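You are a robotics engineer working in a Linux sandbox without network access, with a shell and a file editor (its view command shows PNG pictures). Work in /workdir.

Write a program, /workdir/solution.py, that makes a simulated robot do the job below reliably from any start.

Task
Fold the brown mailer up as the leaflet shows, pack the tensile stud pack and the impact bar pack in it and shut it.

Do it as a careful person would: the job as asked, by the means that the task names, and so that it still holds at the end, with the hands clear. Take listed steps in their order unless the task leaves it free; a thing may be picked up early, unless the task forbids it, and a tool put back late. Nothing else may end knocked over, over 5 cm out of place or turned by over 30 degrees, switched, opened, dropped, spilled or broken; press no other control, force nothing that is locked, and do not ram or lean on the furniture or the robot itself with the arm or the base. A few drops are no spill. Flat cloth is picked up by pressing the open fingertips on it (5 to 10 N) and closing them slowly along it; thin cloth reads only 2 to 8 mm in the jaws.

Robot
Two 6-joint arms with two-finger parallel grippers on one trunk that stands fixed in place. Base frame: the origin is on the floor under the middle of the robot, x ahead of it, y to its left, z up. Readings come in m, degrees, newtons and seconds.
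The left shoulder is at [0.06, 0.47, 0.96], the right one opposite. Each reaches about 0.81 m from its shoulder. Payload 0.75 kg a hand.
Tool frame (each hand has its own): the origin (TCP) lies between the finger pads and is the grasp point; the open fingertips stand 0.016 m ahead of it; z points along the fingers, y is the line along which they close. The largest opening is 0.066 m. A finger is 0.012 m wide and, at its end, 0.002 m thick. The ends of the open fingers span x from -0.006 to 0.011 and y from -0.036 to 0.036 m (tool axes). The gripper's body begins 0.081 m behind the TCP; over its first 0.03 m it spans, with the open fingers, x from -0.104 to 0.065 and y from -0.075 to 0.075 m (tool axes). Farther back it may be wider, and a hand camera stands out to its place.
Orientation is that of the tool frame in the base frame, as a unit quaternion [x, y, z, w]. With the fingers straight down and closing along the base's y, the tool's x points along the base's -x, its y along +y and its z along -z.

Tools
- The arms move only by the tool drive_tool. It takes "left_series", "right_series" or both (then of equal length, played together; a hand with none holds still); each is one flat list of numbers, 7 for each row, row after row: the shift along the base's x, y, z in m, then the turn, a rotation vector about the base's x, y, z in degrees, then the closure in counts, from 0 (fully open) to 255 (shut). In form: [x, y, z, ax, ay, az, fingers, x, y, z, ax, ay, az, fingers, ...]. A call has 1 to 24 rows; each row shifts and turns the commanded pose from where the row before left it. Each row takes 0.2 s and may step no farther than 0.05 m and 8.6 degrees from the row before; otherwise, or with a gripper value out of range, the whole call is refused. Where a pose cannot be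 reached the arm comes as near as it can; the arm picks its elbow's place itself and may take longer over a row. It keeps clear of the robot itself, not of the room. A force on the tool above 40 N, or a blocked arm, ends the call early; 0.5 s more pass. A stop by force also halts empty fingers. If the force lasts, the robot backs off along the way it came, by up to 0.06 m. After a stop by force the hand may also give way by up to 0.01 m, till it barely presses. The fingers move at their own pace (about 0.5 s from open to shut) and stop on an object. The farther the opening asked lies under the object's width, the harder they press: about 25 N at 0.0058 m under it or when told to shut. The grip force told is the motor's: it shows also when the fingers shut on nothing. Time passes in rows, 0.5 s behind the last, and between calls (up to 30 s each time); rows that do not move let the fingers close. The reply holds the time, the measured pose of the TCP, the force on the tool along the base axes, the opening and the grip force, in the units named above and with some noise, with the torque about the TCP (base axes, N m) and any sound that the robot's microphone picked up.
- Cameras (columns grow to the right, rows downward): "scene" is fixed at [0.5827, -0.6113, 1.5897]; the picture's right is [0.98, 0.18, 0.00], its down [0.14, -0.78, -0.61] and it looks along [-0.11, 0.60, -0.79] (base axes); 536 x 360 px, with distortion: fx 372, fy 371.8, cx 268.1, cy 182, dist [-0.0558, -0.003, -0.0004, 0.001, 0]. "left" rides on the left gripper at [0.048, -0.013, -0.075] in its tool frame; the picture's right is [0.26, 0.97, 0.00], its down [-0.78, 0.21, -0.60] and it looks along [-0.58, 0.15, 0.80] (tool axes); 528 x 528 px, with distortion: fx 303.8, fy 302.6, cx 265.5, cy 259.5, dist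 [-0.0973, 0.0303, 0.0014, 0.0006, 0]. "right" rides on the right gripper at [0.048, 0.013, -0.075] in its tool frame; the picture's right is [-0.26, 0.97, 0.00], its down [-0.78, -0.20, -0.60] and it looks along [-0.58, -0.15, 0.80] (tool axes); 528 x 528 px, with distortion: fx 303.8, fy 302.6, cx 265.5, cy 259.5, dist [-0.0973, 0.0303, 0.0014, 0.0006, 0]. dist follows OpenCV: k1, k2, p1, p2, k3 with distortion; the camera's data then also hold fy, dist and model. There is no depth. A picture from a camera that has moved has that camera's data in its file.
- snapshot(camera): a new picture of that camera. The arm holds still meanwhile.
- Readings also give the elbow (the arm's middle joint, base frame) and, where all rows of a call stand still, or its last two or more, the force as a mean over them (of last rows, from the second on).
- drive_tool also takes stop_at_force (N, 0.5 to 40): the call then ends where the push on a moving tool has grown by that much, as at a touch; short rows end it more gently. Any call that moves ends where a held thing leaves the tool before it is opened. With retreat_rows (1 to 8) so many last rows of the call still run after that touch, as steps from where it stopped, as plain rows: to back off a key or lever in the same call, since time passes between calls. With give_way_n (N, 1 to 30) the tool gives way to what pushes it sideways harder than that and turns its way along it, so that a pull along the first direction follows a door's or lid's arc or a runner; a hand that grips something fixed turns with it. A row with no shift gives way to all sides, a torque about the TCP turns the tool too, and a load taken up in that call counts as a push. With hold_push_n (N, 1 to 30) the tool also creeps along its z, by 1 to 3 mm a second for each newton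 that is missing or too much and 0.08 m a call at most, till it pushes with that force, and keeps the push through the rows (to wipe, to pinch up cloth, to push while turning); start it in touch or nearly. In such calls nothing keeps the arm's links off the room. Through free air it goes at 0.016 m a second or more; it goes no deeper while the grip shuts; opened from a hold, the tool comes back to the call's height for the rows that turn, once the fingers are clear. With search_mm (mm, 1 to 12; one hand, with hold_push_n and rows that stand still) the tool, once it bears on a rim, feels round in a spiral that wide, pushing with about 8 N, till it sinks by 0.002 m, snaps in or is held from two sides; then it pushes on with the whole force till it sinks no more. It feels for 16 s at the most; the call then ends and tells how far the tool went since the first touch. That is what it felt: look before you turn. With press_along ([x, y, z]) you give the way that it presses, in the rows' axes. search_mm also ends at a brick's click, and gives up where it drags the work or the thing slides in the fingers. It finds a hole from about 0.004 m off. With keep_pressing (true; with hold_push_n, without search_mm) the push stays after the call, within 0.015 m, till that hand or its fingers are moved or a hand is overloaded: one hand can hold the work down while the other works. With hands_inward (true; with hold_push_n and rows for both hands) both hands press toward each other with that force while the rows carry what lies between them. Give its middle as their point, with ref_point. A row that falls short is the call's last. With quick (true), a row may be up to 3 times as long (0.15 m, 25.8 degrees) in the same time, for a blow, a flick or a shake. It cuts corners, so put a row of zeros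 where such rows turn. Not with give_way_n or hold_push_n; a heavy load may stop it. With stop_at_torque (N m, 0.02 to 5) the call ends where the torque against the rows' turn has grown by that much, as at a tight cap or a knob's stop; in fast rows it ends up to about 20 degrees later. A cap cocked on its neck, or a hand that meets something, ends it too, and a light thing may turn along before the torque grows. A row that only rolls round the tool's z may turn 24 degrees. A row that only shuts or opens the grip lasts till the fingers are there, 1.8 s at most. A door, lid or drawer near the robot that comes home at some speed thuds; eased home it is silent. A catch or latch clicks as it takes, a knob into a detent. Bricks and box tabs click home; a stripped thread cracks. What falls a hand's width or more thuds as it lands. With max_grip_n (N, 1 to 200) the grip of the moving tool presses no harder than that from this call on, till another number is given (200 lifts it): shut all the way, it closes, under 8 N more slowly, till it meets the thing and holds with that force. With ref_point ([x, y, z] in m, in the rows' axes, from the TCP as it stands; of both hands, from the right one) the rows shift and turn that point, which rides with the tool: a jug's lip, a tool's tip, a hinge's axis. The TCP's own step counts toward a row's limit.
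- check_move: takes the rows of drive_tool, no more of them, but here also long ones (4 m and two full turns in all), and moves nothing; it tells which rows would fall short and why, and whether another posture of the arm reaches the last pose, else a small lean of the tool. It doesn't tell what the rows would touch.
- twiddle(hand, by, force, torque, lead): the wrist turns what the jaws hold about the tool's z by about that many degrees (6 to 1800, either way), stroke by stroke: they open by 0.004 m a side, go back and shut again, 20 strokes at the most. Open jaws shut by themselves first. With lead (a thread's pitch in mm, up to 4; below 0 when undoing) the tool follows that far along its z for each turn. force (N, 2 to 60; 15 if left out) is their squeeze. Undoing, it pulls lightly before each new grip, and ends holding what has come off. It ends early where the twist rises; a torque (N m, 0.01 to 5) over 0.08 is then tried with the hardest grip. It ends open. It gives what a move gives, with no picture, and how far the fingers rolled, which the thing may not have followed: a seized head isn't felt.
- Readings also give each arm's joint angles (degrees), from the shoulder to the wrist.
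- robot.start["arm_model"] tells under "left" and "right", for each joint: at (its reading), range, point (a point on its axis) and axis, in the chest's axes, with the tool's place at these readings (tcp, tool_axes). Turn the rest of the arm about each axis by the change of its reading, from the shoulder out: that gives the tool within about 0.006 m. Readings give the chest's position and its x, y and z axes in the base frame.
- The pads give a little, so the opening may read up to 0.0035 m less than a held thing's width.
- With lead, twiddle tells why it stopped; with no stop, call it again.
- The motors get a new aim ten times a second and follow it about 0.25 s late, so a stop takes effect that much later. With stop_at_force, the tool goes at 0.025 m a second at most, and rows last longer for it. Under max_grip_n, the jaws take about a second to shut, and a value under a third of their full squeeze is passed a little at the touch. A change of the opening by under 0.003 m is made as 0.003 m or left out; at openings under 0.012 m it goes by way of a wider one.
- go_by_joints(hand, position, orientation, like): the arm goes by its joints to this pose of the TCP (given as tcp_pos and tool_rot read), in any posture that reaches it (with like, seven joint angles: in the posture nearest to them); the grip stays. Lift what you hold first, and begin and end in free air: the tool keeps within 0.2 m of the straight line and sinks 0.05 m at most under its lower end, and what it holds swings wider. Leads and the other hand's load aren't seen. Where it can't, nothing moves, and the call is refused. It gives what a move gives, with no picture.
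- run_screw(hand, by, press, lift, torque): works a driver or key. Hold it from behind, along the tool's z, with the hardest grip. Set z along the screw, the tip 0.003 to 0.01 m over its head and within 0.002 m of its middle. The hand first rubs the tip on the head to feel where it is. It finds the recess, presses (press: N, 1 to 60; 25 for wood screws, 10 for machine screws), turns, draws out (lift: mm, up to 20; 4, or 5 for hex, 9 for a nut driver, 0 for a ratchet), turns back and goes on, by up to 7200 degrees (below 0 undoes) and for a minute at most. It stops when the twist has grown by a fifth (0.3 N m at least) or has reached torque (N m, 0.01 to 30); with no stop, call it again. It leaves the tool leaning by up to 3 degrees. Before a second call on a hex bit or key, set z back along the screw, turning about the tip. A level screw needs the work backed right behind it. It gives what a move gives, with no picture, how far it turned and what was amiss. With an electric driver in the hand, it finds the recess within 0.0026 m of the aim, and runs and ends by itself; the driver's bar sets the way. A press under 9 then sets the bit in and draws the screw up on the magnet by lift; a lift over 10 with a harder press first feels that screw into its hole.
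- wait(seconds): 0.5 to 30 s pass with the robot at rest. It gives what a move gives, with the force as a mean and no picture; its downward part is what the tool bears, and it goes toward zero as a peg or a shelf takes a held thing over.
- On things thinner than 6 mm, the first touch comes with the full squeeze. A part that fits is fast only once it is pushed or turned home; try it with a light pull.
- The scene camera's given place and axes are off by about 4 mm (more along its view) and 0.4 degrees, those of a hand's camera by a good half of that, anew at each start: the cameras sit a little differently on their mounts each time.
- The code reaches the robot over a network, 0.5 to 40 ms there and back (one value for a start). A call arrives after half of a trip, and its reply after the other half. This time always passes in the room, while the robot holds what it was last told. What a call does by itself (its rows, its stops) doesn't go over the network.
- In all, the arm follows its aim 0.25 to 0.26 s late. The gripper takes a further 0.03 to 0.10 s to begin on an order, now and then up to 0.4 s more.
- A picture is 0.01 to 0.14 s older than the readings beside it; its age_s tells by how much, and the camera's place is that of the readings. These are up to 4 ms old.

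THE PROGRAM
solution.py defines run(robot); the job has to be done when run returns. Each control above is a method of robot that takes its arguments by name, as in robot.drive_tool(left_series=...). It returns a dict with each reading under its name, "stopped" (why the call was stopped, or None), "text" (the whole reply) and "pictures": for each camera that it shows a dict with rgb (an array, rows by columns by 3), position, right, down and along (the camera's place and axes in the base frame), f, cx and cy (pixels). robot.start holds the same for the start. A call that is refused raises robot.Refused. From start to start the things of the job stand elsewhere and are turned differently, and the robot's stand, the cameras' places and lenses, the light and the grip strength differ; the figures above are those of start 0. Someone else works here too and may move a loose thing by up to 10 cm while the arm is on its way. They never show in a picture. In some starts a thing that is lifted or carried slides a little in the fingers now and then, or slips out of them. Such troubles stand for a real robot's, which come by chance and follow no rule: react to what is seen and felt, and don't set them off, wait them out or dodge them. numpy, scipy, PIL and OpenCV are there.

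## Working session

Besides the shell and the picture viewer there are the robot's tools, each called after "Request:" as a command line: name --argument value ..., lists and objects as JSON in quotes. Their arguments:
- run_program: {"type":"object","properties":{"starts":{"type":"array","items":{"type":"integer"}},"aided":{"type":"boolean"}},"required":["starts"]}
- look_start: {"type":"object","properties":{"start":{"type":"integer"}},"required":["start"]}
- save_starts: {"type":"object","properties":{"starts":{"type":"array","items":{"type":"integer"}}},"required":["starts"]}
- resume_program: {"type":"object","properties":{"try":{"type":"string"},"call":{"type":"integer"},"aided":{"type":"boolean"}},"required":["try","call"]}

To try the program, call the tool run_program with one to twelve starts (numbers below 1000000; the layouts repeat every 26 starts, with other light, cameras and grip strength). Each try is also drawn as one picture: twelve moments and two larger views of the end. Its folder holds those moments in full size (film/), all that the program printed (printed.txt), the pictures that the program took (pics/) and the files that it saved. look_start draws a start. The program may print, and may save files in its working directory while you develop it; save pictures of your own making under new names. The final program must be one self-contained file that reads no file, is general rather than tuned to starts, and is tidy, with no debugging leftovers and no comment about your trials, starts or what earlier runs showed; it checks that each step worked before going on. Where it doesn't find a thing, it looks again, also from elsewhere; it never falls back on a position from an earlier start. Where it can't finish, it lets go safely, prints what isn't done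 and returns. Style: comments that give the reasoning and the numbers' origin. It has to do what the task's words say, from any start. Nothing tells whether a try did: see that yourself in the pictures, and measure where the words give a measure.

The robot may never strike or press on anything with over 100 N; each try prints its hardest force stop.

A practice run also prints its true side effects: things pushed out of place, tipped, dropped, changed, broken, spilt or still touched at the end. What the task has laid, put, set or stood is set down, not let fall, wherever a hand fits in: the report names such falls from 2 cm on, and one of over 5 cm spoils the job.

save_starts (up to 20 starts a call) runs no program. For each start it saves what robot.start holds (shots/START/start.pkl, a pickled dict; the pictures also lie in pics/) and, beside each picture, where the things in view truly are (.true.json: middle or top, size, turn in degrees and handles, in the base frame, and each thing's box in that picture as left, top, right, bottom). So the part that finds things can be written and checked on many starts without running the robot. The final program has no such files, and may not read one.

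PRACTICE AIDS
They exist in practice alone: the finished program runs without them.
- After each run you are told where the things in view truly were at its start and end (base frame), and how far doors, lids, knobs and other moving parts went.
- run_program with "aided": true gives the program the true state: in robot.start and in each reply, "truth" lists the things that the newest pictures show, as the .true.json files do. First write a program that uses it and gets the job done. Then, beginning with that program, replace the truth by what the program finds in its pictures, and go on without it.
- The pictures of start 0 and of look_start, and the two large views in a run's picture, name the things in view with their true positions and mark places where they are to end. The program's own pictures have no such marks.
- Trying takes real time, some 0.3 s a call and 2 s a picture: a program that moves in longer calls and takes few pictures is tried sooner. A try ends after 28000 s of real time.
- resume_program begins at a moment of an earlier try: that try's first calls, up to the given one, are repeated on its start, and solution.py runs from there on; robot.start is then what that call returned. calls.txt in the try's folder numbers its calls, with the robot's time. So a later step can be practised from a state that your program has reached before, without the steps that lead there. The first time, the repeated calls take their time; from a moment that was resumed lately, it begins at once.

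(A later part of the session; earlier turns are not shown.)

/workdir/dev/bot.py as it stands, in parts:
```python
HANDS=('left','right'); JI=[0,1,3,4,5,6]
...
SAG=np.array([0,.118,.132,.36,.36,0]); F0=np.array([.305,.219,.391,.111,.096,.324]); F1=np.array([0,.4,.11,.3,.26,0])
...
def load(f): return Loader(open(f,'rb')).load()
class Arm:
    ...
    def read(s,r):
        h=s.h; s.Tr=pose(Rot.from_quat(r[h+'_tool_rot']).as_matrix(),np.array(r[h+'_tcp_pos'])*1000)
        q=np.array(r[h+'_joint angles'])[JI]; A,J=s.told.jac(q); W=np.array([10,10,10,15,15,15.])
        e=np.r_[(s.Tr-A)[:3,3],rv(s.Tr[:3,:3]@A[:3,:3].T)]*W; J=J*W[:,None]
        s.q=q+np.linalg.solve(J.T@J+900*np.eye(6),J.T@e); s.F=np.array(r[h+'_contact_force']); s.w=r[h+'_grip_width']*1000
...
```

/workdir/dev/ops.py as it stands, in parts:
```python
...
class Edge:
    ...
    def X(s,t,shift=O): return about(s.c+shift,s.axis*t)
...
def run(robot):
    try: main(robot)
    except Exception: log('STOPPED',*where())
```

Request:
run_program --starts '[11,14,7,8,0,19]' --aided true

```text
start 11: the program ran to its end; ended at 163 s after 75 calls; force stops 0; side effects: none; picture: runs/083_start11/film.png
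truly, at the start (base frame, m): brown mailer middle [0.355, 0.146, 0.741], turned -78.0 degrees; tensile stud pack middle [0.649, -0.082, 0.756], turned -69.0 degrees; brown mailer inside top [0.359, 0.147, 0.743], turned -78.0 degrees; impact bar pack middle [0.559, -0.116, 0.756], turned -69.0 degrees; brown mailer left outer wall middle [0.328, 0.271, 0.741], turned to 0.0 degrees (shut 90.0, open 0.0); brown mailer back wall middle [0.444, 0.166, 0.741], turned to -0.0 degrees (shut 90.0, open 0.0); brown mailer left back ear middle [0.417, 0.285, 0.741], turned to 0.0 degrees (shut 90.0, open 0.0); brown mailer left wall top middle [0.321, 0.303, 0.741], turned to 0.0 degrees (shut 90.0, open 0.0); brown mailer front wall middle [0.267, 0.127, 0.741], turned to 0.0 degrees (shut 90.0, open 0.0); brown mailer left front ear middle [0.241, 0.246, 0.741], turned to -0.0 degrees (shut 90.0, open 0.0); brown mailer left inner wall middle [0.314, 0.335, 0.741], turned to 0.0 degrees (shut 90.0, open 0.0); brown mailer left lid wing middle [0.509, 0.292, 0.741], turned to 0.0 degrees (shut 90.0, open 0.0); brown mailer lid middle [0.532, 0.185, 0.741], turned to -0.0 degrees (shut 90.0, open 0.0); brown mailer right outer wall middle [0.383, 0.021, 0.741], turned to 0.0 degrees (shut 90.0, open 0.0); brown mailer right back ear middle [0.469, 0.046, 0.741], turned to 0.0 degrees (shut 90.0, open 0.0); brown mailer right front ear middle [0.294, 0.008, 0.741], turned to -0.0 degrees (shut 90.0, open 0.0)
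truly, at the end (base frame, m): brown mailer middle [0.355, 0.146, 0.741], turned -78.0 degrees; tensile stud pack middle [0.649, -0.082, 0.756], turned -69.0 degrees; brown mailer inside top [0.359, 0.147, 0.743], turned -78.0 degrees; impact bar pack middle [0.559, -0.116, 0.756], turned -69.0 degrees; brown mailer left wall top middle [0.321, 0.303, 0.741], turned to 0.0 degrees (shut 90.0, open 0.0); brown mailer left outer wall middle [0.328, 0.271, 0.741], turned to 0.0 degrees (shut 90.0, open 0.0); brown mailer left inner wall middle [0.314, 0.335, 0.741], turned to 0.0 degrees (shut 90.0, open 0.0); brown mailer left back ear middle [0.417, 0.285, 0.741], turned to 0.0 degrees (shut 90.0, open 0.0); brown mailer left front ear middle [0.241, 0.246, 0.741], turned to -0.0 degrees (shut 90.0, open 0.0); brown mailer back wall middle [0.444, 0.166, 0.741], turned to -0.0 degrees (shut 90.0, open 0.0); brown mailer left lid wing middle [0.509, 0.292, 0.741], turned to 0.0 degrees (shut 90.0, open 0.0); brown mailer front wall middle [0.267, 0.127, 0.741], turned to 0.0 degrees (shut 90.0, open 0.0); brown mailer lid middle [0.532, 0.185, 0.741], turned to -0.0 degrees (shut 90.0, open 0.0); brown mailer right inner wall middle [0.397, -0.042, 0.741], turned to 0.0 degrees (shut 90.0, open 0.0); brown mailer right outer wall middle [0.383, 0.021, 0.741], turned to 0.0 degrees (shut 90.0, open 0.0); brown mailer right back ear middle [0.469, 0.046, 0.741], turned to 0.0 degrees (shut 90.0, open 0.0)
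truly, parts that move: brown mailer left outer wall turns from 90 (shut) to 0 (open) degrees: 0 at the start, 0 to 0 on the way, 0 at the end; brown mailer back wall turns from 90 (shut) to 0 (open) degrees: -0 at the start, -0 to -0 on the way, -0 at the end; brown mailer left back ear turns from 90 (shut) to 0 (open) degrees: 0 at the start, 0 to 0 on the way, 0 at the end; brown mailer left wall top turns from 90 (shut) to 0 (open) degrees: 0 at the start, 0 to 0 on the way, 0 at the end; brown mailer front wall turns from 90 (shut) to 0 (open) degrees: 0 at the start, 0 to 0 on the way, 0 at the end; brown mailer left front ear turns from 90 (shut) to 0 (open) degrees: -0 at the start, -0 to -0 on the way, -0 at the end; brown mailer left inner wall turns from 90 (shut) to 0 (open) degrees: 0 at the start, 0 to 0 on the way, 0 at the end; brown mailer left lid wing turns from 90 (shut) to 0 (open) degrees: 0 at the start, 0 to 0 on the way, 0 at the end

start 14: the program ran to its end; ended at 160 s after 75 calls; force stops 0; side effects: none; picture: runs/083_start14/film.png
truly, at the start (base frame, m): brown mailer middle [0.352, 0.089, 0.741], turned -40.0 degrees; tensile stud pack middle [0.612, -0.082, 0.756], turned 30.0 degrees; brown mailer inside top [0.355, 0.092, 0.743], turned -40.0 degrees; impact bar pack middle [0.661, -0.165, 0.756], turned 30.0 degrees; brown mailer left outer wall middle [0.254, 0.171, 0.741], turned to 0.0 degrees (shut 90.0, open 0.0); brown mailer left back ear middle [0.315, 0.236, 0.741], turned to 0.0 degrees (shut 90.0, open 0.0); brown mailer left wall top middle [0.228, 0.192, 0.741], turned to 0.0 degrees (shut 90.0, open 0.0); brown mailer back wall middle [0.41, 0.159, 0.741], turned to -0.0 degrees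 (shut 90.0, open 0.0); brown mailer left inner wall middle [0.203, 0.212, 0.741], turned to 0.0 degrees (shut 90.0, open 0.0); brown mailer left front ear middle [0.201, 0.098, 0.741], turned to -0.0 degrees (shut 90.0, open 0.0); brown mailer left lid wing middle [0.384, 0.298, 0.741], turned to 0.0 degrees (shut 90.0, open 0.0); brown mailer front wall middle [0.294, 0.019, 0.741], turned to 0.0 degrees (shut 90.0, open 0.0); brown mailer lid middle [0.467, 0.228, 0.741], turned to -0.0 degrees (shut 90.0, open 0.0); brown mailer right back ear middle [0.503, 0.08, 0.741], turned to 0.0 degrees (shut 90.0, open 0.0); brown mailer right outer wall middle [0.451, 0.007, 0.741], turned to 0.0 degrees (shut 90.0, open 0.0); brown mailer tuck flap middle [0.522, 0.294, 0.741], turned to -0.0 degrees (shut 90.0, open 0.0)
truly, at the end (base frame, m): brown mailer middle [0.358, 0.081, 0.742], turned -38.0 degrees; tensile stud pack middle [0.612, -0.082, 0.756], turned 30.0 degrees; brown mailer inside top [0.361, 0.084, 0.743], turned -38.0 degrees; impact bar pack middle [0.661, -0.165, 0.756], turned 30.0 degrees; brown mailer left lid wing middle [0.384, 0.291, 0.742], turned to 0.0 degrees (shut 90.0, open 0.0); brown mailer left back ear middle [0.317, 0.227, 0.742], turned to 0.0 degrees (shut 90.0, open 0.0); brown mailer left wall top middle [0.231, 0.179, 0.742], turned to 0.0 degrees (shut 90.0, open 0.0); brown mailer lid middle [0.469, 0.223, 0.742], turned to 0.0 degrees (shut 90.0, open 0.0); brown mailer left outer wall middle [0.257, 0.159, 0.742], turned to 0.0 degrees (shut 90.0, open 0.0); brown mailer left inner wall middle [0.206, 0.199, 0.742], turned to -0.0 degrees (shut 90.0, open 0.0); brown mailer back wall middle [0.414, 0.153, 0.742], turned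 to -0.0 degrees (shut 90.0, open 0.0); brown mailer tuck flap middle [0.522, 0.291, 0.741], turned to 0.0 degrees (shut 90.0, open 0.0); brown mailer right front ear middle [0.4, -0.065, 0.742], turned to -0.0 degrees (shut 90.0, open 0.0); brown mailer left front ear middle [0.207, 0.085, 0.742], turned to 0.0 degrees (shut 90.0, open 0.0); brown mailer right lid wing middle [0.556, 0.157, 0.742], turned to 0.0 degrees (shut 90.0, open 0.0); mailer leaflet middle [0.632, 0.461, 0.873], turned -48.0 degrees
truly, parts that move: brown mailer left outer wall turns from 90 (shut) to 0 (open) degrees: 0 at the start, 0 to 0 on the way, 0 at the end; brown mailer left back ear turns from 90 (shut) to 0 (open) degrees: 0 at the start, 0 to 0 on the way, 0 at the end; brown mailer left wall top turns from 90 (shut) to 0 (open) degrees: 0 at the start, 0 to 0 on the way, 0 at the end; brown mailer back wall turns from 90 (shut) to 0 (open) degrees: -0 at the start, -0 to -0 on the way, -0 at the end; brown mailer left inner wall turns from 90 (shut) to 0 (open) degrees: 0 at the start, 0 to 0 on the way, -0 at the end; brown mailer left front ear turns from 90 (shut) to 0 (open) degrees: -0 at the start, -0 to -0 on the way, 0 at the end; brown mailer left lid wing turns from 90 (shut) to 0 (open) degrees: 0 at the start, 0 to 0 on the way, 0 at the end; brown mailer front wall turns from 90 (shut) to 0 (open) degrees: 0 at the start, 0 to 0 on the way, 0 at the end

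start 7: the program ran to its end; ended at 47 s after 21 calls; force stops 0; side effects: none; picture: runs/083_start7/film.png
truly, at the start (base frame, m): brown mailer middle [0.298, 0.138, 0.741], turned -23.0 degrees; tensile stud pack middle [0.596, -0.137, 0.756], turned -166.0 degrees; brown mailer inside top [0.299, 0.142, 0.743], turned -23.0 degrees; impact bar pack middle [0.573, -0.044, 0.756], turned -166.0 degrees; brown mailer right front ear middle [0.375, 0.008, 0.741], turned to -0.0 degrees (shut 90.0, open 0.0); brown mailer front wall middle [0.262, 0.054, 0.741], turned to 0.0 degrees (shut 90.0, open 0.0); brown mailer back wall middle [0.333, 0.222, 0.741], turned to -0.0 degrees (shut 90.0, open 0.0); brown mailer right outer wall middle [0.416, 0.088, 0.741], turned to 0.0 degrees (shut 90.0, open 0.0); brown mailer right wall top middle [0.446, 0.075, 0.741], turned to 0.0 degrees (shut 90.0, open 0.0); brown mailer right inner wall middle [0.476, 0.063, 0.741], turned to 0.0 degrees (shut 90.0, open 0.0); brown mailer right back ear middle [0.445, 0.173, 0.741], turned to 0.0 degrees (shut 90.0, open 0.0); brown mailer left back ear middle [0.22, 0.268, 0.741], turned to 0.0 degrees (shut 90.0, open 0.0); brown mailer left outer wall middle [0.18, 0.188, 0.741], turned to 0.0 degrees (shut 90.0, open 0.0); brown mailer lid middle [0.368, 0.304, 0.741], turned to -0.0 degrees (shut 90.0, open 0.0); dispatch board middle [0.584, -0.09, 0.744], turned -166.0 degrees; brown mailer left wall top middle [0.15, 0.201, 0.741], turned to 0.0 degrees (shut 90.0, open 0.0)
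truly, at the end (base frame, m): brown mailer middle [0.298, 0.138, 0.741], turned -23.0 degrees; tensile stud pack middle [0.596, -0.137, 0.756], turned -166.0 degrees; brown mailer inside top [0.299, 0.142, 0.743], turned -23.0 degrees; impact bar pack middle [0.573, -0.044, 0.756], turned -166.0 degrees; brown mailer left lid wing middle [0.268, 0.348, 0.741], turned to 0.0 degrees (shut 90.0, open 0.0); brown mailer left back ear middle [0.22, 0.268, 0.741], turned to 0.0 degrees (shut 90.0, open 0.0); brown mailer left inner wall middle [0.12, 0.213, 0.741], turned to 0.0 degrees (shut 90.0, open 0.0); brown mailer left wall top middle [0.15, 0.201, 0.741], turned to 0.0 degrees (shut 90.0, open 0.0); brown mailer lid middle [0.368, 0.304, 0.741], turned to -0.0 degrees (shut 90.0, open 0.0); brown mailer left outer wall middle [0.18, 0.188, 0.741], turned to 0.0 degrees (shut 90.0, open 0.0); brown mailer tuck flap middle [0.402, 0.383, 0.741], turned to -0.0 degrees (shut 90.0, open 0.0); brown mailer back wall middle [0.333, 0.222, 0.741], turned to -0.0 degrees (shut 90.0, open 0.0); brown mailer left front ear middle [0.15, 0.103, 0.741], turned to -0.0 degrees (shut 90.0, open 0.0); brown mailer right lid wing middle [0.469, 0.263, 0.741], turned to 0.0 degrees (shut 90.0, open 0.0); brown mailer right back ear middle [0.445, 0.173, 0.741], turned to 0.0 degrees (shut 90.0, open 0.0); brown mailer front wall middle [0.262, 0.054, 0.741], turned to 0.0 degrees (shut 90.0, open 0.0)
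truly, parts that move: brown mailer right front ear turns from 90 (shut) to 0 (open) degrees: -0 at the start, -0 to -0 on the way, -0 at the end; brown mailer front wall turns from 90 (shut) to 0 (open) degrees: 0 at the start, 0 to 0 on the way, 0 at the end; brown mailer back wall turns from 90 (shut) to 0 (open) degrees: -0 at the start, -0 to -0 on the way, -0 at the end; brown mailer right outer wall turns from 90 (shut) to 0 (open) degrees: 0 at the start, 0 to 0 on the way, 0 at the end; brown mailer right wall top turns from 90 (shut) to 0 (open) degrees: 0 at the start, 0 to 0 on the way, 0 at the end; brown mailer right inner wall turns from 90 (shut) to 0 (open) degrees: 0 at the start, 0 to 0 on the way, 0 at the end; brown mailer right back ear turns from 90 (shut) to 0 (open) degrees: 0 at the start, 0 to 0 on the way, 0 at the end; brown mailer left back ear turns from 90 (shut) to 0 (open) degrees: 0 at the start, 0 to 0 on the way, 0 at the end

start 8: the program ran to its end; ended at 76 s after 37 calls; force stops 0; side effects: none; picture: runs/083_start8/film.png
truly, at the start (base frame, m): brown mailer middle [0.317, 0.075, 0.741], turned -27.0 degrees; tensile stud pack middle [0.583, -0.206, 0.756], turned 89.0 degrees; brown mailer inside top [0.319, 0.079, 0.743], turned -27.0 degrees; impact bar pack middle [0.679, -0.208, 0.756], turned 89.0 degrees; brown mailer back wall middle [0.359, 0.156, 0.741], turned to -0.0 degrees (shut 90.0, open 0.0); brown mailer left back ear middle [0.25, 0.211, 0.741], turned to 0.0 degrees (shut 90.0, open 0.0); brown mailer lid middle [0.4, 0.236, 0.741], turned to -0.0 degrees (shut 90.0, open 0.0); brown mailer left outer wall middle [0.203, 0.134, 0.741], turned to 0.0 degrees (shut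 90.0, open 0.0); brown mailer right back ear middle [0.467, 0.099, 0.741], turned to 0.0 degrees (shut 90.0, open 0.0); brown mailer front wall middle [0.275, -0.005, 0.741], turned to 0.0 degrees (shut 90.0, open 0.0); brown mailer right outer wall middle [0.431, 0.017, 0.741], turned to 0.0 degrees (shut 90.0, open 0.0); brown mailer left wall top middle [0.174, 0.149, 0.741], turned to 0.0 degrees (shut 90.0, open 0.0); brown mailer left lid wing middle [0.304, 0.287, 0.741], turned to 0.0 degrees (shut 90.0, open 0.0); brown mailer right lid wing middle [0.497, 0.187, 0.741], turned to 0.0 degrees (shut 90.0, open 0.0); brown mailer left front ear middle [0.167, 0.052, 0.741], turned to -0.0 degrees (shut 90.0, open 0.0); brown mailer right wall top middle [0.46, 0.001, 0.741], turned to 0.0 degrees (shut 90.0, open 0.0)
truly, at the end (base frame, m): brown mailer middle [0.317, 0.075, 0.741], turned -27.0 degrees; tensile stud pack middle [0.583, -0.206, 0.756], turned 89.0 degrees; brown mailer inside top [0.319, 0.079, 0.743], turned -27.0 degrees; impact bar pack middle [0.679, -0.208, 0.756], turned 89.0 degrees; brown mailer left lid wing middle [0.304, 0.287, 0.741], turned to 0.0 degrees (shut 90.0, open 0.0); brown mailer tuck flap middle [0.439, 0.312, 0.741], turned to -0.0 degrees (shut 90.0, open 0.0); brown mailer lid middle [0.4, 0.236, 0.741], turned to -0.0 degrees (shut 90.0, open 0.0); brown mailer left back ear middle [0.25, 0.211, 0.741], turned to 0.0 degrees (shut 90.0, open 0.0); brown mailer back wall middle [0.359, 0.156, 0.741], turned to -0.0 degrees (shut 90.0, open 0.0); mailer leaflet middle [0.642, 0.376, 0.873], turned -55.0 degrees; brown mailer right lid wing middle [0.497, 0.187, 0.741], turned to 0.0 degrees (shut 90.0, open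 0.0); brown mailer right front ear middle [0.384, -0.061, 0.741], turned to -0.0 degrees (shut 90.0, open 0.0); brown mailer left wall top middle [0.174, 0.149, 0.741], turned to 0.0 degrees (shut 90.0, open 0.0); brown mailer left inner wall middle [0.145, 0.164, 0.741], turned to 0.0 degrees (shut 90.0, open 0.0); brown mailer left outer wall middle [0.203, 0.134, 0.741], turned to 0.0 degrees (shut 90.0, open 0.0); brown mailer front wall middle [0.275, -0.005, 0.741], turned to 0.0 degrees (shut 90.0, open 0.0)
truly, parts that move: brown mailer back wall turns from 90 (shut) to 0 (open) degrees: -0 at the start, -0 to -0 on the way, -0 at the end; brown mailer left back ear turns from 90 (shut) to 0 (open) degrees: 0 at the start, 0 to 0 on the way, 0 at the end; brown mailer lid turns from 90 (shut) to 0 (open) degrees: -0 at the start, -0 to -0 on the way, -0 at the end; brown mailer left outer wall turns from 90 (shut) to 0 (open) degrees: 0 at the start, 0 to 0 on the way, 0 at the end; brown mailer right back ear turns from 90 (shut) to 0 (open) degrees: 0 at the start, 0 to 0 on the way, 0 at the end; brown mailer front wall turns from 90 (shut) to 0 (open) degrees: 0 at the start, 0 to 0 on the way, 0 at the end; brown mailer right outer wall turns from 90 (shut) to 0 (open) degrees: 0 at the start, 0 to 0 on the way, 0 at the end; brown mailer left wall top turns from 90 (shut) to 0 (open) degrees: 0 at the start, 0 to 0 on the way, 0 at the end

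start 0: the program ran to its end; ended at 172 s after 80 calls; force stops 0; side effects: none; picture: runs/083_start0/film.png
truly, at the start (base frame, m): brown mailer middle [0.348, 0.115, 0.741], turned -66.0 degrees; tensile stud pack middle [0.628, -0.234, 0.756], turned 173.0 degrees; brown mailer inside top [0.351, 0.117, 0.743], turned -66.0 degrees; impact bar pack middle [0.639, -0.139, 0.756], turned 173.0 degrees; brown mailer front wall middle [0.265, 0.079, 0.741], turned to 0.0 degrees (shut 90.0, open 0.0); brown mailer left outer wall middle [0.296, 0.232, 0.741], turned to 0.0 degrees (shut 90.0, open 0.0); brown mailer back wall middle [0.431, 0.152, 0.741], turned to -0.0 degrees (shut 90.0, open 0.0); brown mailer left front ear middle [0.216, 0.191, 0.741], turned to -0.0 degrees (shut 90.0, open 0.0); brown mailer left wall top middle [0.283, 0.262, 0.741], turned to 0.0 degrees (shut 90.0, open 0.0); brown mailer left back ear middle [0.38, 0.263, 0.741], turned to 0.0 degrees (shut 90.0, open 0.0); brown mailer right outer wall middle [0.399, -0.002, 0.741], turned to 0.0 degrees (shut 90.0, open 0.0); brown mailer left inner wall middle [0.27, 0.292, 0.741], turned to 0.0 degrees (shut 90.0, open 0.0); brown mailer right front ear middle [0.315, -0.033, 0.741], turned to -0.0 degrees (shut 90.0, open 0.0); brown mailer right back ear middle [0.479, 0.04, 0.741], turned to 0.0 degrees (shut 90.0, open 0.0); brown mailer lid middle [0.513, 0.188, 0.741], turned to -0.0 degrees (shut 90.0, open 0.0); brown mailer right wall top middle [0.413, -0.032, 0.741], turned to 0.0 degrees (shut 90.0, open 0.0)
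truly, at the end (base frame, m): brown mailer middle [0.348, 0.115, 0.741], turned -66.0 degrees; tensile stud pack middle [0.628, -0.234, 0.756], turned 173.0 degrees; brown mailer inside top [0.351, 0.117, 0.743], turned -66.0 degrees; impact bar pack middle [0.639, -0.139, 0.756], turned 173.0 degrees; brown mailer left inner wall middle [0.27, 0.292, 0.741], turned to 0.0 degrees (shut 90.0, open 0.0); brown mailer left wall top middle [0.283, 0.262, 0.741], turned to 0.0 degrees (shut 90.0, open 0.0); brown mailer left back ear middle [0.38, 0.263, 0.741], turned to 0.0 degrees (shut 90.0, open 0.0); brown mailer left outer wall middle [0.296, 0.232, 0.741], turned to 0.0 degrees (shut 90.0, open 0.0); brown mailer left lid wing middle [0.47, 0.288, 0.741], turned to 0.0 degrees (shut 90.0, open 0.0); brown mailer left front ear middle [0.216, 0.191, 0.741], turned to -0.0 degrees (shut 90.0, open 0.0); brown mailer back wall middle [0.431, 0.152, 0.741], turned to -0.0 degrees (shut 90.0, open 0.0); brown mailer lid middle [0.513, 0.188, 0.741], turned to -0.0 degrees (shut 90.0, open 0.0); brown mailer front wall middle [0.265, 0.079, 0.741], turned to 0.0 degrees (shut 90.0, open 0.0); brown mailer right inner wall middle [0.426, -0.061, 0.741], turned to 0.0 degrees (shut 90.0, open 0.0); brown mailer right front ear middle [0.315, -0.033, 0.741], turned to -0.0 degrees (shut 90.0, open 0.0); brown mailer tuck flap middle [0.591, 0.223, 0.741], turned to -0.0 degrees (shut 90.0, open 0.0)
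truly, parts that move: brown mailer front wall turns from 90 (shut) to 0 (open) degrees: 0 at the start, 0 to 0 on the way, 0 at the end; brown mailer left outer wall turns from 90 (shut) to 0 (open) degrees: 0 at the start, 0 to 0 on the way, 0 at the end; brown mailer back wall turns from 90 (shut) to 0 (open) degrees: -0 at the start, -0 to -0 on the way, -0 at the end; brown mailer left front ear turns from 90 (shut) to 0 (open) degrees: -0 at the start, -0 to -0 on the way, -0 at the end; brown mailer left wall top turns from 90 (shut) to 0 (open) degrees: 0 at the start, 0 to 0 on the way, 0 at the end; brown mailer left back ear turns from 90 (shut) to 0 (open) degrees: 0 at the start, 0 to 0 on the way, 0 at the end; brown mailer right outer wall turns from 90 (shut) to 0 (open) degrees: 0 at the start, 0 to 0 on the way, 0 at the end; brown mailer left inner wall turns from 90 (shut) to 0 (open) degrees: 0 at the start, 0 to 0 on the way, 0 at the end

start 19: the program ran to its end; ended at 172 s after 78 calls; force stops 0; side effects: none; picture: runs/083_start19/film.png
truly, at the start (base frame, m): brown mailer middle [0.299, 0.062, 0.741], turned -43.0 degrees; tensile stud pack middle [0.626, -0.254, 0.756], turned -167.0 degrees; brown mailer inside top [0.302, 0.065, 0.743], turned -43.0 degrees; impact bar pack middle [0.604, -0.16, 0.756], turned -167.0 degrees; brown mailer back wall middle [0.361, 0.129, 0.741], turned to -0.0 degrees (shut 90.0, open 0.0); brown mailer right back ear middle [0.45, 0.045, 0.741], turned to 0.0 degrees (shut 90.0, open 0.0); brown mailer right outer wall middle [0.393, -0.025, 0.741], turned to 0.0 degrees (shut 90.0, open 0.0); brown mailer lid middle [0.422, 0.194, 0.741], turned to -0.0 degrees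 (shut 90.0, open 0.0); brown mailer front wall middle [0.238, -0.005, 0.741], turned to 0.0 degrees (shut 90.0, open 0.0); brown mailer left back ear middle [0.271, 0.211, 0.741], turned to 0.0 degrees (shut 90.0, open 0.0); brown mailer left outer wall middle [0.206, 0.149, 0.741], turned to 0.0 degrees (shut 90.0, open 0.0); brown mailer right wall top middle [0.417, -0.047, 0.741], turned to 0.0 degrees (shut 90.0, open 0.0); brown mailer right lid wing middle [0.503, 0.121, 0.741], turned to 0.0 degrees (shut 90.0, open 0.0); brown mailer right front ear middle [0.328, -0.087, 0.741], turned to -0.0 degrees (shut 90.0, open 0.0); brown mailer left wall top middle [0.182, 0.171, 0.741], turned to 0.0 degrees (shut 90.0, open 0.0); brown mailer right inner wall middle [0.441, -0.069, 0.741], turned to 0.0 degrees (shut 90.0, open 0.0)
truly, at the end (base frame, m): brown mailer middle [0.299, 0.062, 0.741], turned -43.0 degrees; tensile stud pack middle [0.626, -0.254, 0.756], turned -167.0 degrees; brown mailer inside top [0.302, 0.065, 0.743], turned -43.0 degrees; impact bar pack middle [0.604, -0.16, 0.756], turned -167.0 degrees; brown mailer left lid wing middle [0.343, 0.269, 0.741], turned to 0.0 degrees (shut 90.0, open 0.0); brown mailer left back ear middle [0.271, 0.211, 0.741], turned to 0.0 degrees (shut 90.0, open 0.0); brown mailer lid middle [0.422, 0.194, 0.741], turned to -0.0 degrees (shut 90.0, open 0.0); brown mailer tuck flap middle [0.481, 0.257, 0.741], turned to -0.0 degrees (shut 90.0, open 0.0); brown mailer back wall middle [0.361, 0.129, 0.741], turned to -0.0 degrees (shut 90.0, open 0.0); brown mailer left outer wall middle [0.206, 0.149, 0.741], turned to 0.0 degrees (shut 90.0, open 0.0); brown mailer left wall top middle [0.182,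 0.171, 0.741], turned to 0.0 degrees (shut 90.0, open 0.0); brown mailer left inner wall middle [0.158, 0.193, 0.741], turned to 0.0 degrees (shut 90.0, open 0.0); brown mailer right front ear middle [0.328, -0.087, 0.741], turned to -0.0 degrees (shut 90.0, open 0.0); brown mailer right lid wing middle [0.503, 0.121, 0.741], turned to 0.0 degrees (shut 90.0, open 0.0); brown mailer right inner wall middle [0.441, -0.069, 0.741], turned to 0.0 degrees (shut 90.0, open 0.0); brown mailer right wall top middle [0.417, -0.047, 0.741], turned to 0.0 degrees (shut 90.0, open 0.0)
truly, parts that move: brown mailer back wall turns from 90 (shut) to 0 (open) degrees: -0 at the start, -0 to -0 on the way, -0 at the end; brown mailer right back ear turns from 90 (shut) to 0 (open) degrees: 0 at the start, 0 to 0 on the way, 0 at the end; brown mailer right outer wall turns from 90 (shut) to 0 (open) degrees: 0 at the start, 0 to 0 on the way, 0 at the end; brown mailer lid turns from 90 (shut) to 0 (open) degrees: -0 at the start, -0 to -0 on the way, -0 at the end; brown mailer front wall turns from 90 (shut) to 0 (open) degrees: 0 at the start, 0 to 0 on the way, 0 at the end; brown mailer left back ear turns from 90 (shut) to 0 (open) degrees: 0 at the start, 0 to 0 on the way, 0 at the end; brown mailer left outer wall turns from 90 (shut) to 0 (open) degrees: 0 at the start, 0 to 0 on the way, 0 at the end; brown mailer right wall top turns from 90 (shut) to 0 (open) degrees: 0 at the start, 0 to 0 on the way, 0 at the end
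```

```bash
cd /workdir; for d in runs/083*; do echo $d; cut -c1-330 $d/log.txt; done; cat > /tmp/s1.py <<'E'
exec(open('/workdir/dev/off.py').read())
import glob
for f in sorted(glob.glob('/workdir/runs/083*/servo.pkl')):
    D,A=load(f)
    for h in HANDS:
        d=[x for x in D if x['h']==h]
        if len(d)<10: continue
        g=np.array([x['g'] for x in d]); s=np.array([x['s'] for x in d]); y=np.array([x['qc']-x['q'] for x in d]); run=np.array([x['run'] for x in d]); sag=-SAG*g; fr=s*(F0+F1*abs(sag))
        dq=np.array([x['q2']-x['q'] for x in d if 'q2' in x]); print(f[14:25],h,len(d),'creep',abs(dq).max(0))
        for j in range(6):
            k=run[:,j]>.3; X=np.c_[np.ones(len(d)),fr[:,j],sag[:,j]-sag[:,j].mean()][k]; yy=(y-sag)[k,j]; c=np.linalg.lstsq(np.vstack([X,np.diag([.01,.01,.1])]),np.r_[yy,0,0,0],rcond=None)[0]
            print('   ',j,c,'rms %.2f'%np.std(yy-X@c),'sag %.1f..%.1f'%(sag[:,j].min(),sag[:,j].max()),end=' |' if j%2==0 else '\n')
E
python3 /tmp/s1.py
```

```text
runs/083_start0
runs/083_start11
runs/083_start14
runs/083_start19
runs/083_start7
  ODD 20 ["left hand out of reach, approached as far as the arm can: row 2 (row 2: the arm would meet the robot's body; short by 0.003 m and 4.0 degrees)"]
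fail line 362, in travel line 185, in drive
  ODD 21 ["left hand out of reach, approached as far as the arm can: row 15 (row 15: the arm would meet the robot's body; short by 0.003 m and 3.0 degrees)"]
STOPPED line 1074, in main line 362, in travel line 185, in drive
runs/083_start8
  ODD 35 ["left hand out of reach, approached as far as the arm can: row 11 (row 11: the arm would meet the robot's body; short by 0.012 m and 1.0 degrees)"]
fail line 362, in travel line 185, in drive
  ODD 37 ['left hand out of reach, approached as far as the arm can: row 1 (row 1: joint 4 at its end (1 is at the shoulder); short by 0.003 m and 5.0 degrees)']
STOPPED line 1074, in main line 362, in travel line 185, in drive
083_start0/ left 22 creep [0.17 0.15 0.31 0.5  0.22 0.3 ]
    0 [-0.   0.8  0. ] rms 0.16 sag -0.0..-0.0 |    1 [ 0.1   1.11 -0.13] rms 0.16 sag -1.4..-0.4
    2 [-0.01  1.13 -0.07] rms 0.27 sag -0.6..-0.2 |    3 [0.05 1.21 1.22] rms 0.23 sag -0.3..0.3
    4 [-0.08  1.55 -0.33] rms 0.21 sag -0.1..0.3 |    5 [-0.07  1.19  0.  ] rms 0.23 sag 0.0..0.0
083_start0/ right 22 creep [0.03 0.19 0.39 0.49 0.29 0.38]
    0 [0.  0.6 0. ] rms 0.15 sag -0.0..-0.0 |    1 [ 0.1   1.05 -0.21] rms 0.11 sag -1.5..-0.6
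    2 [ 0.1   1.23 -0.3 ] rms 0.18 sag -0.7..-0.4 |    3 [0.02 1.48 0.59] rms 0.35 sag -0.3..0.3
    4 [-0.08  1.35  0.66] rms 0.15 sag -0.2..0.2 |    5 [0.05 0.77 0.  ] rms 0.37 sag 0.0..0.0
083_start11 left 22 creep [0.07 0.19 0.3  0.21 0.2  0.22]
    0 [0.05 0.77 0.  ] rms 0.14 sag -0.0..-0.0 |    1 [-0.01  1.08 -0.09] rms 0.20 sag -1.4..-0.4
    2 [0.1  1.09 0.27] rms 0.30 sag -0.7..-0.2 |    3 [-0.01  2.03  1.08] rms 0.23 sag -0.2..0.2
    4 [-0.12  1.69 -0.11] rms 0.23 sag -0.1..0.3 |    5 [0.1  0.96 0.  ] rms 0.35 sag -0.0..-0.0
083_start11 right 22 creep [0.06 0.19 0.39 0.21 0.42 0.3 ]
    0 [0.01 0.75 0.  ] rms 0.15 sag -0.0..-0.0 |    1 [ 0.11  1.08 -0.34] rms 0.17 sag -1.5..-0.6
    2 [-0.11  1.29 -0.18] rms 0.31 sag -0.7..-0.4 |    3 [ 0.06  2.16 -0.1 ] rms 0.28 sag -0.3..0.3
    4 [ 0.05  1.59 -0.1 ] rms 0.17 sag -0.2..0.2 |    5 [-0.04  1.26  0.  ] rms 0.29 sag 0.0..0.0
083_start14 left 22 creep [0.11 0.2  0.31 0.58 0.21 0.22]
    0 [0.   1.11 0.  ] rms 0.10 sag -0.0..-0.0 |    1 [-0.01  1.16  0.03] rms 0.20 sag -1.4..-0.4
    2 [ 0.22  1.32 -0.58] rms 0.19 sag -0.6..-0.0 |    3 [0.06 1.51 0.95] rms 0.29 sag -0.3..0.2
    4 [-0.14  1.76  0.18] rms 0.16 sag -0.0..0.3 |    5 [-0.08  0.52  0.  ] rms 0.26 sag 0.0..0.0
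083_start14 right 22 creep [0.07 0.23 0.22 0.29 0.49 0.21]
    0 [0.06 0.77 0.  ] rms 0.10 sag -0.0..-0.0 |    1 [-0.07  1.06 -0.2 ] rms 0.13 sag -1.5..-0.6
    2 [0.1  1.07 0.75] rms 0.15 sag -0.6..-0.4 |    3 [ 0.06  1.68 -0.01] rms 0.19 sag -0.3..0.3
    4 [-0.04  0.97 -0.75] rms 0.11 sag -0.0..0.2 |    5 [-0.04  1.23  0.  ] rms 0.33 sag -0.0..-0.0
083_start19 left 22 creep [0.05 0.26 0.4  0.57 0.34 0.48]
    0 [-0.01  0.69  0.  ] rms 0.15 sag -0.0..-0.0 |    1 [-0.02  1.09 -0.12] rms 0.16 sag -1.4..-0.4
    2 [ 0.03  1.2  -0.15] rms 0.17 sag -0.6..-0.1 |    3 [0.04 0.94 0.15] rms 0.23 sag -0.2..0.2
    4 [-0.04  1.25  0.14] rms 0.18 sag -0.1..0.3 |    5 [-0.01  1.36  0.  ] rms 0.32 sag -0.0..-0.0
083_start19 right 22 creep [0.04 0.17 0.46 0.31 0.2  0.31]
    0 [-0.07  0.8   0.  ] rms 0.14 sag -0.0..-0.0 |    1 [ 0.14  1.23 -0.08] rms 0.12 sag -1.5..-0.6
    2 [-0.06  1.08  0.34] rms 0.28 sag -0.6..-0.3 |    3 [0.04 0.7  0.54] rms 0.24 sag -0.3..0.3
    4 [0.   1.58 0.01] rms 0.17 sag -0.0..0.3 |    5 [-0.11  1.05  0.  ] rms 0.29 sag 0.0..0.0
```

```bash
cd /workdir; cat > /tmp/s2.py <<'E'
exec(open('/workdir/dev/off.py').read())
import glob
for f in sorted(glob.glob('/workdir/runs/083*/servo.pkl')):
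    D,A=load(f)
    for h in HANDS:
        d=[x for x in D if x['h']==h]
        for tag,dd,key in(('fast',[x for x in d if 'q2' in x],'q'),('wait',[x for x in d if 'q2' in x],'q2'),('slow',[x for x in d[1:-1] if 'q2' not in x],'q')):
            g=np.array([x['g'] for x in dd]); s=np.array([x['s'] for x in dd]); y=np.array([x['qc']-x[key] for x in dd]); run=np.array([x['run'] for x in dd]); sag=-SAG*g; fr=s*(F0+F1*abs(sag)); o=[]
            for j in range(6):
                k=run[:,j]>.3; X=np.c_[np.ones(len(dd)),fr[:,j]][k]; yy=(y-sag)[k,j]; c=np.linalg.lstsq(np.vstack([X,np.diag([.5,.01])]),np.r_[yy,0,0],rcond=None)[0]; o.append('%5.2f %4.2f ±%.2f'%(*c,np.std(yy-X@c)))
            print(f[23:25],h[0],tag,' | '.join(o))
D,A=load('/workdir/runs/083_start11/servo.pkl')
for x in D:
    if x['h']=='right': print(x['n'],'fast' if 'q2' in x else 'slow',(x['qd']-x['q'])*x['s'],x['run'].round(1),(x['qd']-x['q2'])*x['s'] if 'q2' in x else '')
E
python3 /tmp/s2.py
```

```text
0/ l fast -0.02 0.73 ±0.21 |  0.15 1.06 ±0.21 | -0.08 1.17 ±0.32 |  0.01 1.47 ±0.35 | -0.01 1.56 ±0.23 | -0.11 1.53 ±0.21
0/ l wait -0.04 0.65 ±0.18 |  0.13 0.96 ±0.18 | -0.05 0.88 ±0.26 |  0.06 0.76 ±0.27 | -0.03 1.05 ±0.20 | -0.16 1.36 ±0.15
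0/ l slow  0.03 0.85 ±0.10 |  0.10 1.19 ±0.09 |  0.01 1.03 ±0.17 |  0.04 0.46 ±0.19 |  0.13 -0.07 ±0.17 | -0.09 0.78 ±0.19
0/ r fast  0.07 0.37 ±0.13 |  0.09 1.08 ±0.14 |  0.15 1.38 ±0.19 |  0.03 2.48 ±0.31 | -0.07 1.41 ±0.19 | -0.12 0.52 ±0.29
0/ r wait  0.06 0.35 ±0.12 |  0.09 0.97 ±0.12 |  0.15 1.10 ±0.13 |  0.01 1.66 ±0.30 | -0.09 0.27 ±0.13 | -0.06 0.33 ±0.35
0/ r slow  0.02 0.83 ±0.13 |  0.13 1.10 ±0.09 |  0.03 1.03 ±0.08 | -0.15 -0.13 ±0.29 | -0.04 1.00 ±0.12 |  0.24 0.78 ±0.38
11 l fast  0.03 0.57 ±0.12 | -0.02 1.00 ±0.19 |  0.18 1.07 ±0.22 |  0.00 2.54 ±0.27 | -0.17 1.36 ±0.18 |  0.10 0.54 ±0.31
11 l wait  0.03 0.52 ±0.12 |  0.05 0.84 ±0.19 |  0.15 0.78 ±0.21 | -0.05 1.82 ±0.26 | -0.13 0.82 ±0.18 |  0.08 0.29 ±0.28
11 l slow  0.12 0.89 ±0.11 |  0.14 1.40 ±0.19 | -0.02 1.02 ±0.39 | -0.02 1.04 ±0.25 |  0.22 -0.40 ±0.24 |  0.12 1.25 ±0.33
11 r fast -0.00 0.62 ±0.18 |  0.12 1.20 ±0.21 | -0.11 1.43 ±0.37 |  0.04 2.10 ±0.27 |  0.07 2.01 ±0.19 | -0.03 0.78 ±0.22
11 r wait  0.00 0.57 ±0.17 |  0.13 1.07 ±0.16 | -0.11 1.16 ±0.26 |  0.04 1.60 ±0.20 |  0.09 0.95 ±0.12 | -0.03 0.49 ±0.18
11 r slow  0.06 1.03 ±0.09 | -0.15 0.69 ±0.09 | -0.13 1.24 ±0.24 |  0.07 2.08 ±0.35 |  0.04 1.21 ±0.14 | -0.06 1.86 ±0.29
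14 l fast -0.03 0.98 ±0.10 | -0.01 1.14 ±0.22 |  0.21 1.29 ±0.24 |  0.07 2.63 ±0.34 | -0.14 1.91 ±0.15 | -0.07 0.46 ±0.23
14 l wait -0.02 0.92 ±0.09 | -0.02 1.03 ±0.19 |  0.22 0.92 ±0.24 |  0.11 1.56 ±0.30 | -0.13 1.28 ±0.13 | -0.05 0.35 ±0.23
14 l slow  0.01 1.16 ±0.08 |  0.19 1.45 ±0.14 |  0.22 1.19 ±0.19 |  0.06 0.14 ±0.18 | -0.12 1.19 ±0.17 | -0.23 0.32 ±0.09
14 r fast  0.06 0.66 ±0.10 | -0.05 1.06 ±0.15 |  0.07 1.13 ±0.18 |  0.03 1.53 ±0.20 | -0.02 1.01 ±0.13 | -0.07 0.83 ±0.34
14 r wait  0.05 0.62 ±0.09 | -0.03 0.96 ±0.12 |  0.07 0.91 ±0.15 |  0.01 0.81 ±0.16 |  0.02 0.22 ±0.09 | -0.10 0.60 ±0.29
14 r slow  0.09 0.91 ±0.08 | -0.22 0.83 ±0.13 |  0.12 1.03 ±0.14 |  0.12 2.04 ±0.19 | -0.07 0.90 ±0.14 | -0.08 1.59 ±0.29
19 l fast -0.07 0.56 ±0.12 | -0.00 1.10 ±0.13 | -0.01 1.07 ±0.13 |  0.04 1.18 ±0.28 | -0.01 1.50 ±0.15 | -0.07 1.29 ±0.39
19 l wait -0.07 0.54 ±0.12 |  0.05 0.91 ±0.14 | -0.06 0.74 ±0.12 |  0.12 0.38 ±0.18 |  0.06 0.64 ±0.15 | -0.11 0.92 ±0.33
19 l slow  0.02 0.71 ±0.15 | -0.08 0.98 ±0.17 |  0.01 1.31 ±0.13 |  0.07 0.49 ±0.14 | -0.02 0.96 ±0.20 |  0.02 1.39 ±0.24
19 r fast -0.09 0.66 ±0.15 |  0.16 1.27 ±0.10 | -0.17 1.28 ±0.33 |  0.02 1.36 ±0.24 |  0.12 2.59 ±0.15 | -0.14 1.10 ±0.32
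19 r wait -0.09 0.64 ±0.14 |  0.16 1.13 ±0.12 | -0.13 0.98 ±0.25 |  0.03 0.65 ±0.31 |  0.07 1.55 ±0.19 | -0.20 0.84 ±0.31
19 r slow -0.05 1.03 ±0.12 |  0.09 1.13 ±0.08 |  0.07 0.78 ±0.07 | -0.01 -0.02 ±0.25 | -0.03 0.92 ±0.12 | -0.07 0.98 ±0.26
3 slow [-0.12 -0.21 -0.    0.05  0.02  0.04] [69.   7.2  7.6  0.6  3.6 68.8] 
40 fast [-0.14 -0.06 -0.35  0.14 -0.02  0.11] [58.2 61.8 56.4 45.6  6.7 70.5] [-0.13 -0.04 -0.29 -0.07 -0.23 -0.09]
42 slow [-0.23  0.04  0.3   0.11  0.   -0.01] [1.9 2.9 4.9 0.6 2.4 0. ] 
43 fast [-0.03 -0.02  0.32  0.59  0.22 -0.09] [ 6.4 27.5 53.1 20.6 41.3  3.3] [-0.05 -0.08  0.15  0.48  0.03 -0.1 ]
45 slow [ 0.03 -0.12  0.2   0.35  0.07  0.39] [2.1 0.5 2.1 3.6 0.4 6.6] 
46 fast [-0.14 -0.21  0.21 -0.36 -0.24  0.17] [24.2  3.6  8.9 89.2  7.8 25.2] [-0.14 -0.24  0.15 -0.14 -0.22 -0.02]
48 slow [ 0.01 -0.05  0.16  0.56 -0.07  0.71] [0.4 2.8 2.5 0.1 0.7 0.6] 
49 fast [-0.31  0.41  0.53  0.24  0.31 -0.17] [28.6 40.7 40.8 44.7 48.9  7.7] [-0.31  0.34  0.36  0.05  0.12 -0.18]
51 slow [-0.03 -0.17 -0.13 -0.14  0.22 -0.08] [0.6 0.7 1.2 0.  0.9 0.7] 
52 fast [ 0.04  0.26  0.44  0.54  0.21 -0.19] [14.4 32.9 55.1 34.8 45.2  8.5] [ 0.01  0.14  0.27  0.34  0.02 -0.19]
54 slow [-0.07  0.05 -0.03  0.52 -0.05  0.53] [0.8 2.  1.6 1.4 0.2 1.3] 
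56 fast [-0.03  0.13  0.27  0.01 -0.04 -0.19] [ 10.3  17.8  21.8  25.6  37.9 146.7] [-0.04  0.06  0.2   0.03 -0.07 -0.28]
58 slow [-0.03 -0.19  0.41  0.16 -0.06  0.34] [0.  0.3 0.5 0.3 0.  0.8] 
60 fast [ 0.13 -0.17 -0.04  0.45 -0.06  0.25] [  6.8   9.5  23.5  22.1  25.9 122.2] [ 0.11 -0.25 -0.13  0.35 -0.15  0.16]
62 slow [ 0.18  0.02  0.12 -0.12  0.23 -0.21] [0.6 0.7 1.8 2.2 0.6 3.7] 
63 fast [-0.22  0.62  0.88  0.08  0.44 -0.23] [ 9.2 29.7 60.1 39.7 33.7  6.7] [-0.22  0.42  0.49 -0.08  0.23 -0.21]
65 slow [-0.04 -0.2  -0.05  0.15 -0.1  -0.03] [1.1 0.6 0.7 0.3 0.4 0.3] 
67 fast [-0.51  0.26 -0.49  0.11  0.08 -0.51] [ 66.3   5.5   5.  129.6   3.2  27.9] [-0.49  0.17 -0.47  0.07  0.05 -0.58]
69 slow [-0.04 -0.19 -0.61 -0.4  -0.22  0.33] [1.2 3.2 3.3 0.4 0.8 0.4] 
70 fast [0.02 0.18 0.21 0.02 0.29 0.13] [12.9 27.5 43.8 22.9 45.2 20.4] [-0.04 -0.01  0.01  0.02 -0.13 -0.17]
72 slow [ 0.08  0.04  0.16  0.51 -0.07  0.41] [0.3 2.3 2.4 0.5 0.4 0.2] 
75 slow [-0.11 -0.17  0.14  0.24 -0.03  0.22] [ 47.8  27.7   6.   94.6  54.7 169.6] 
```

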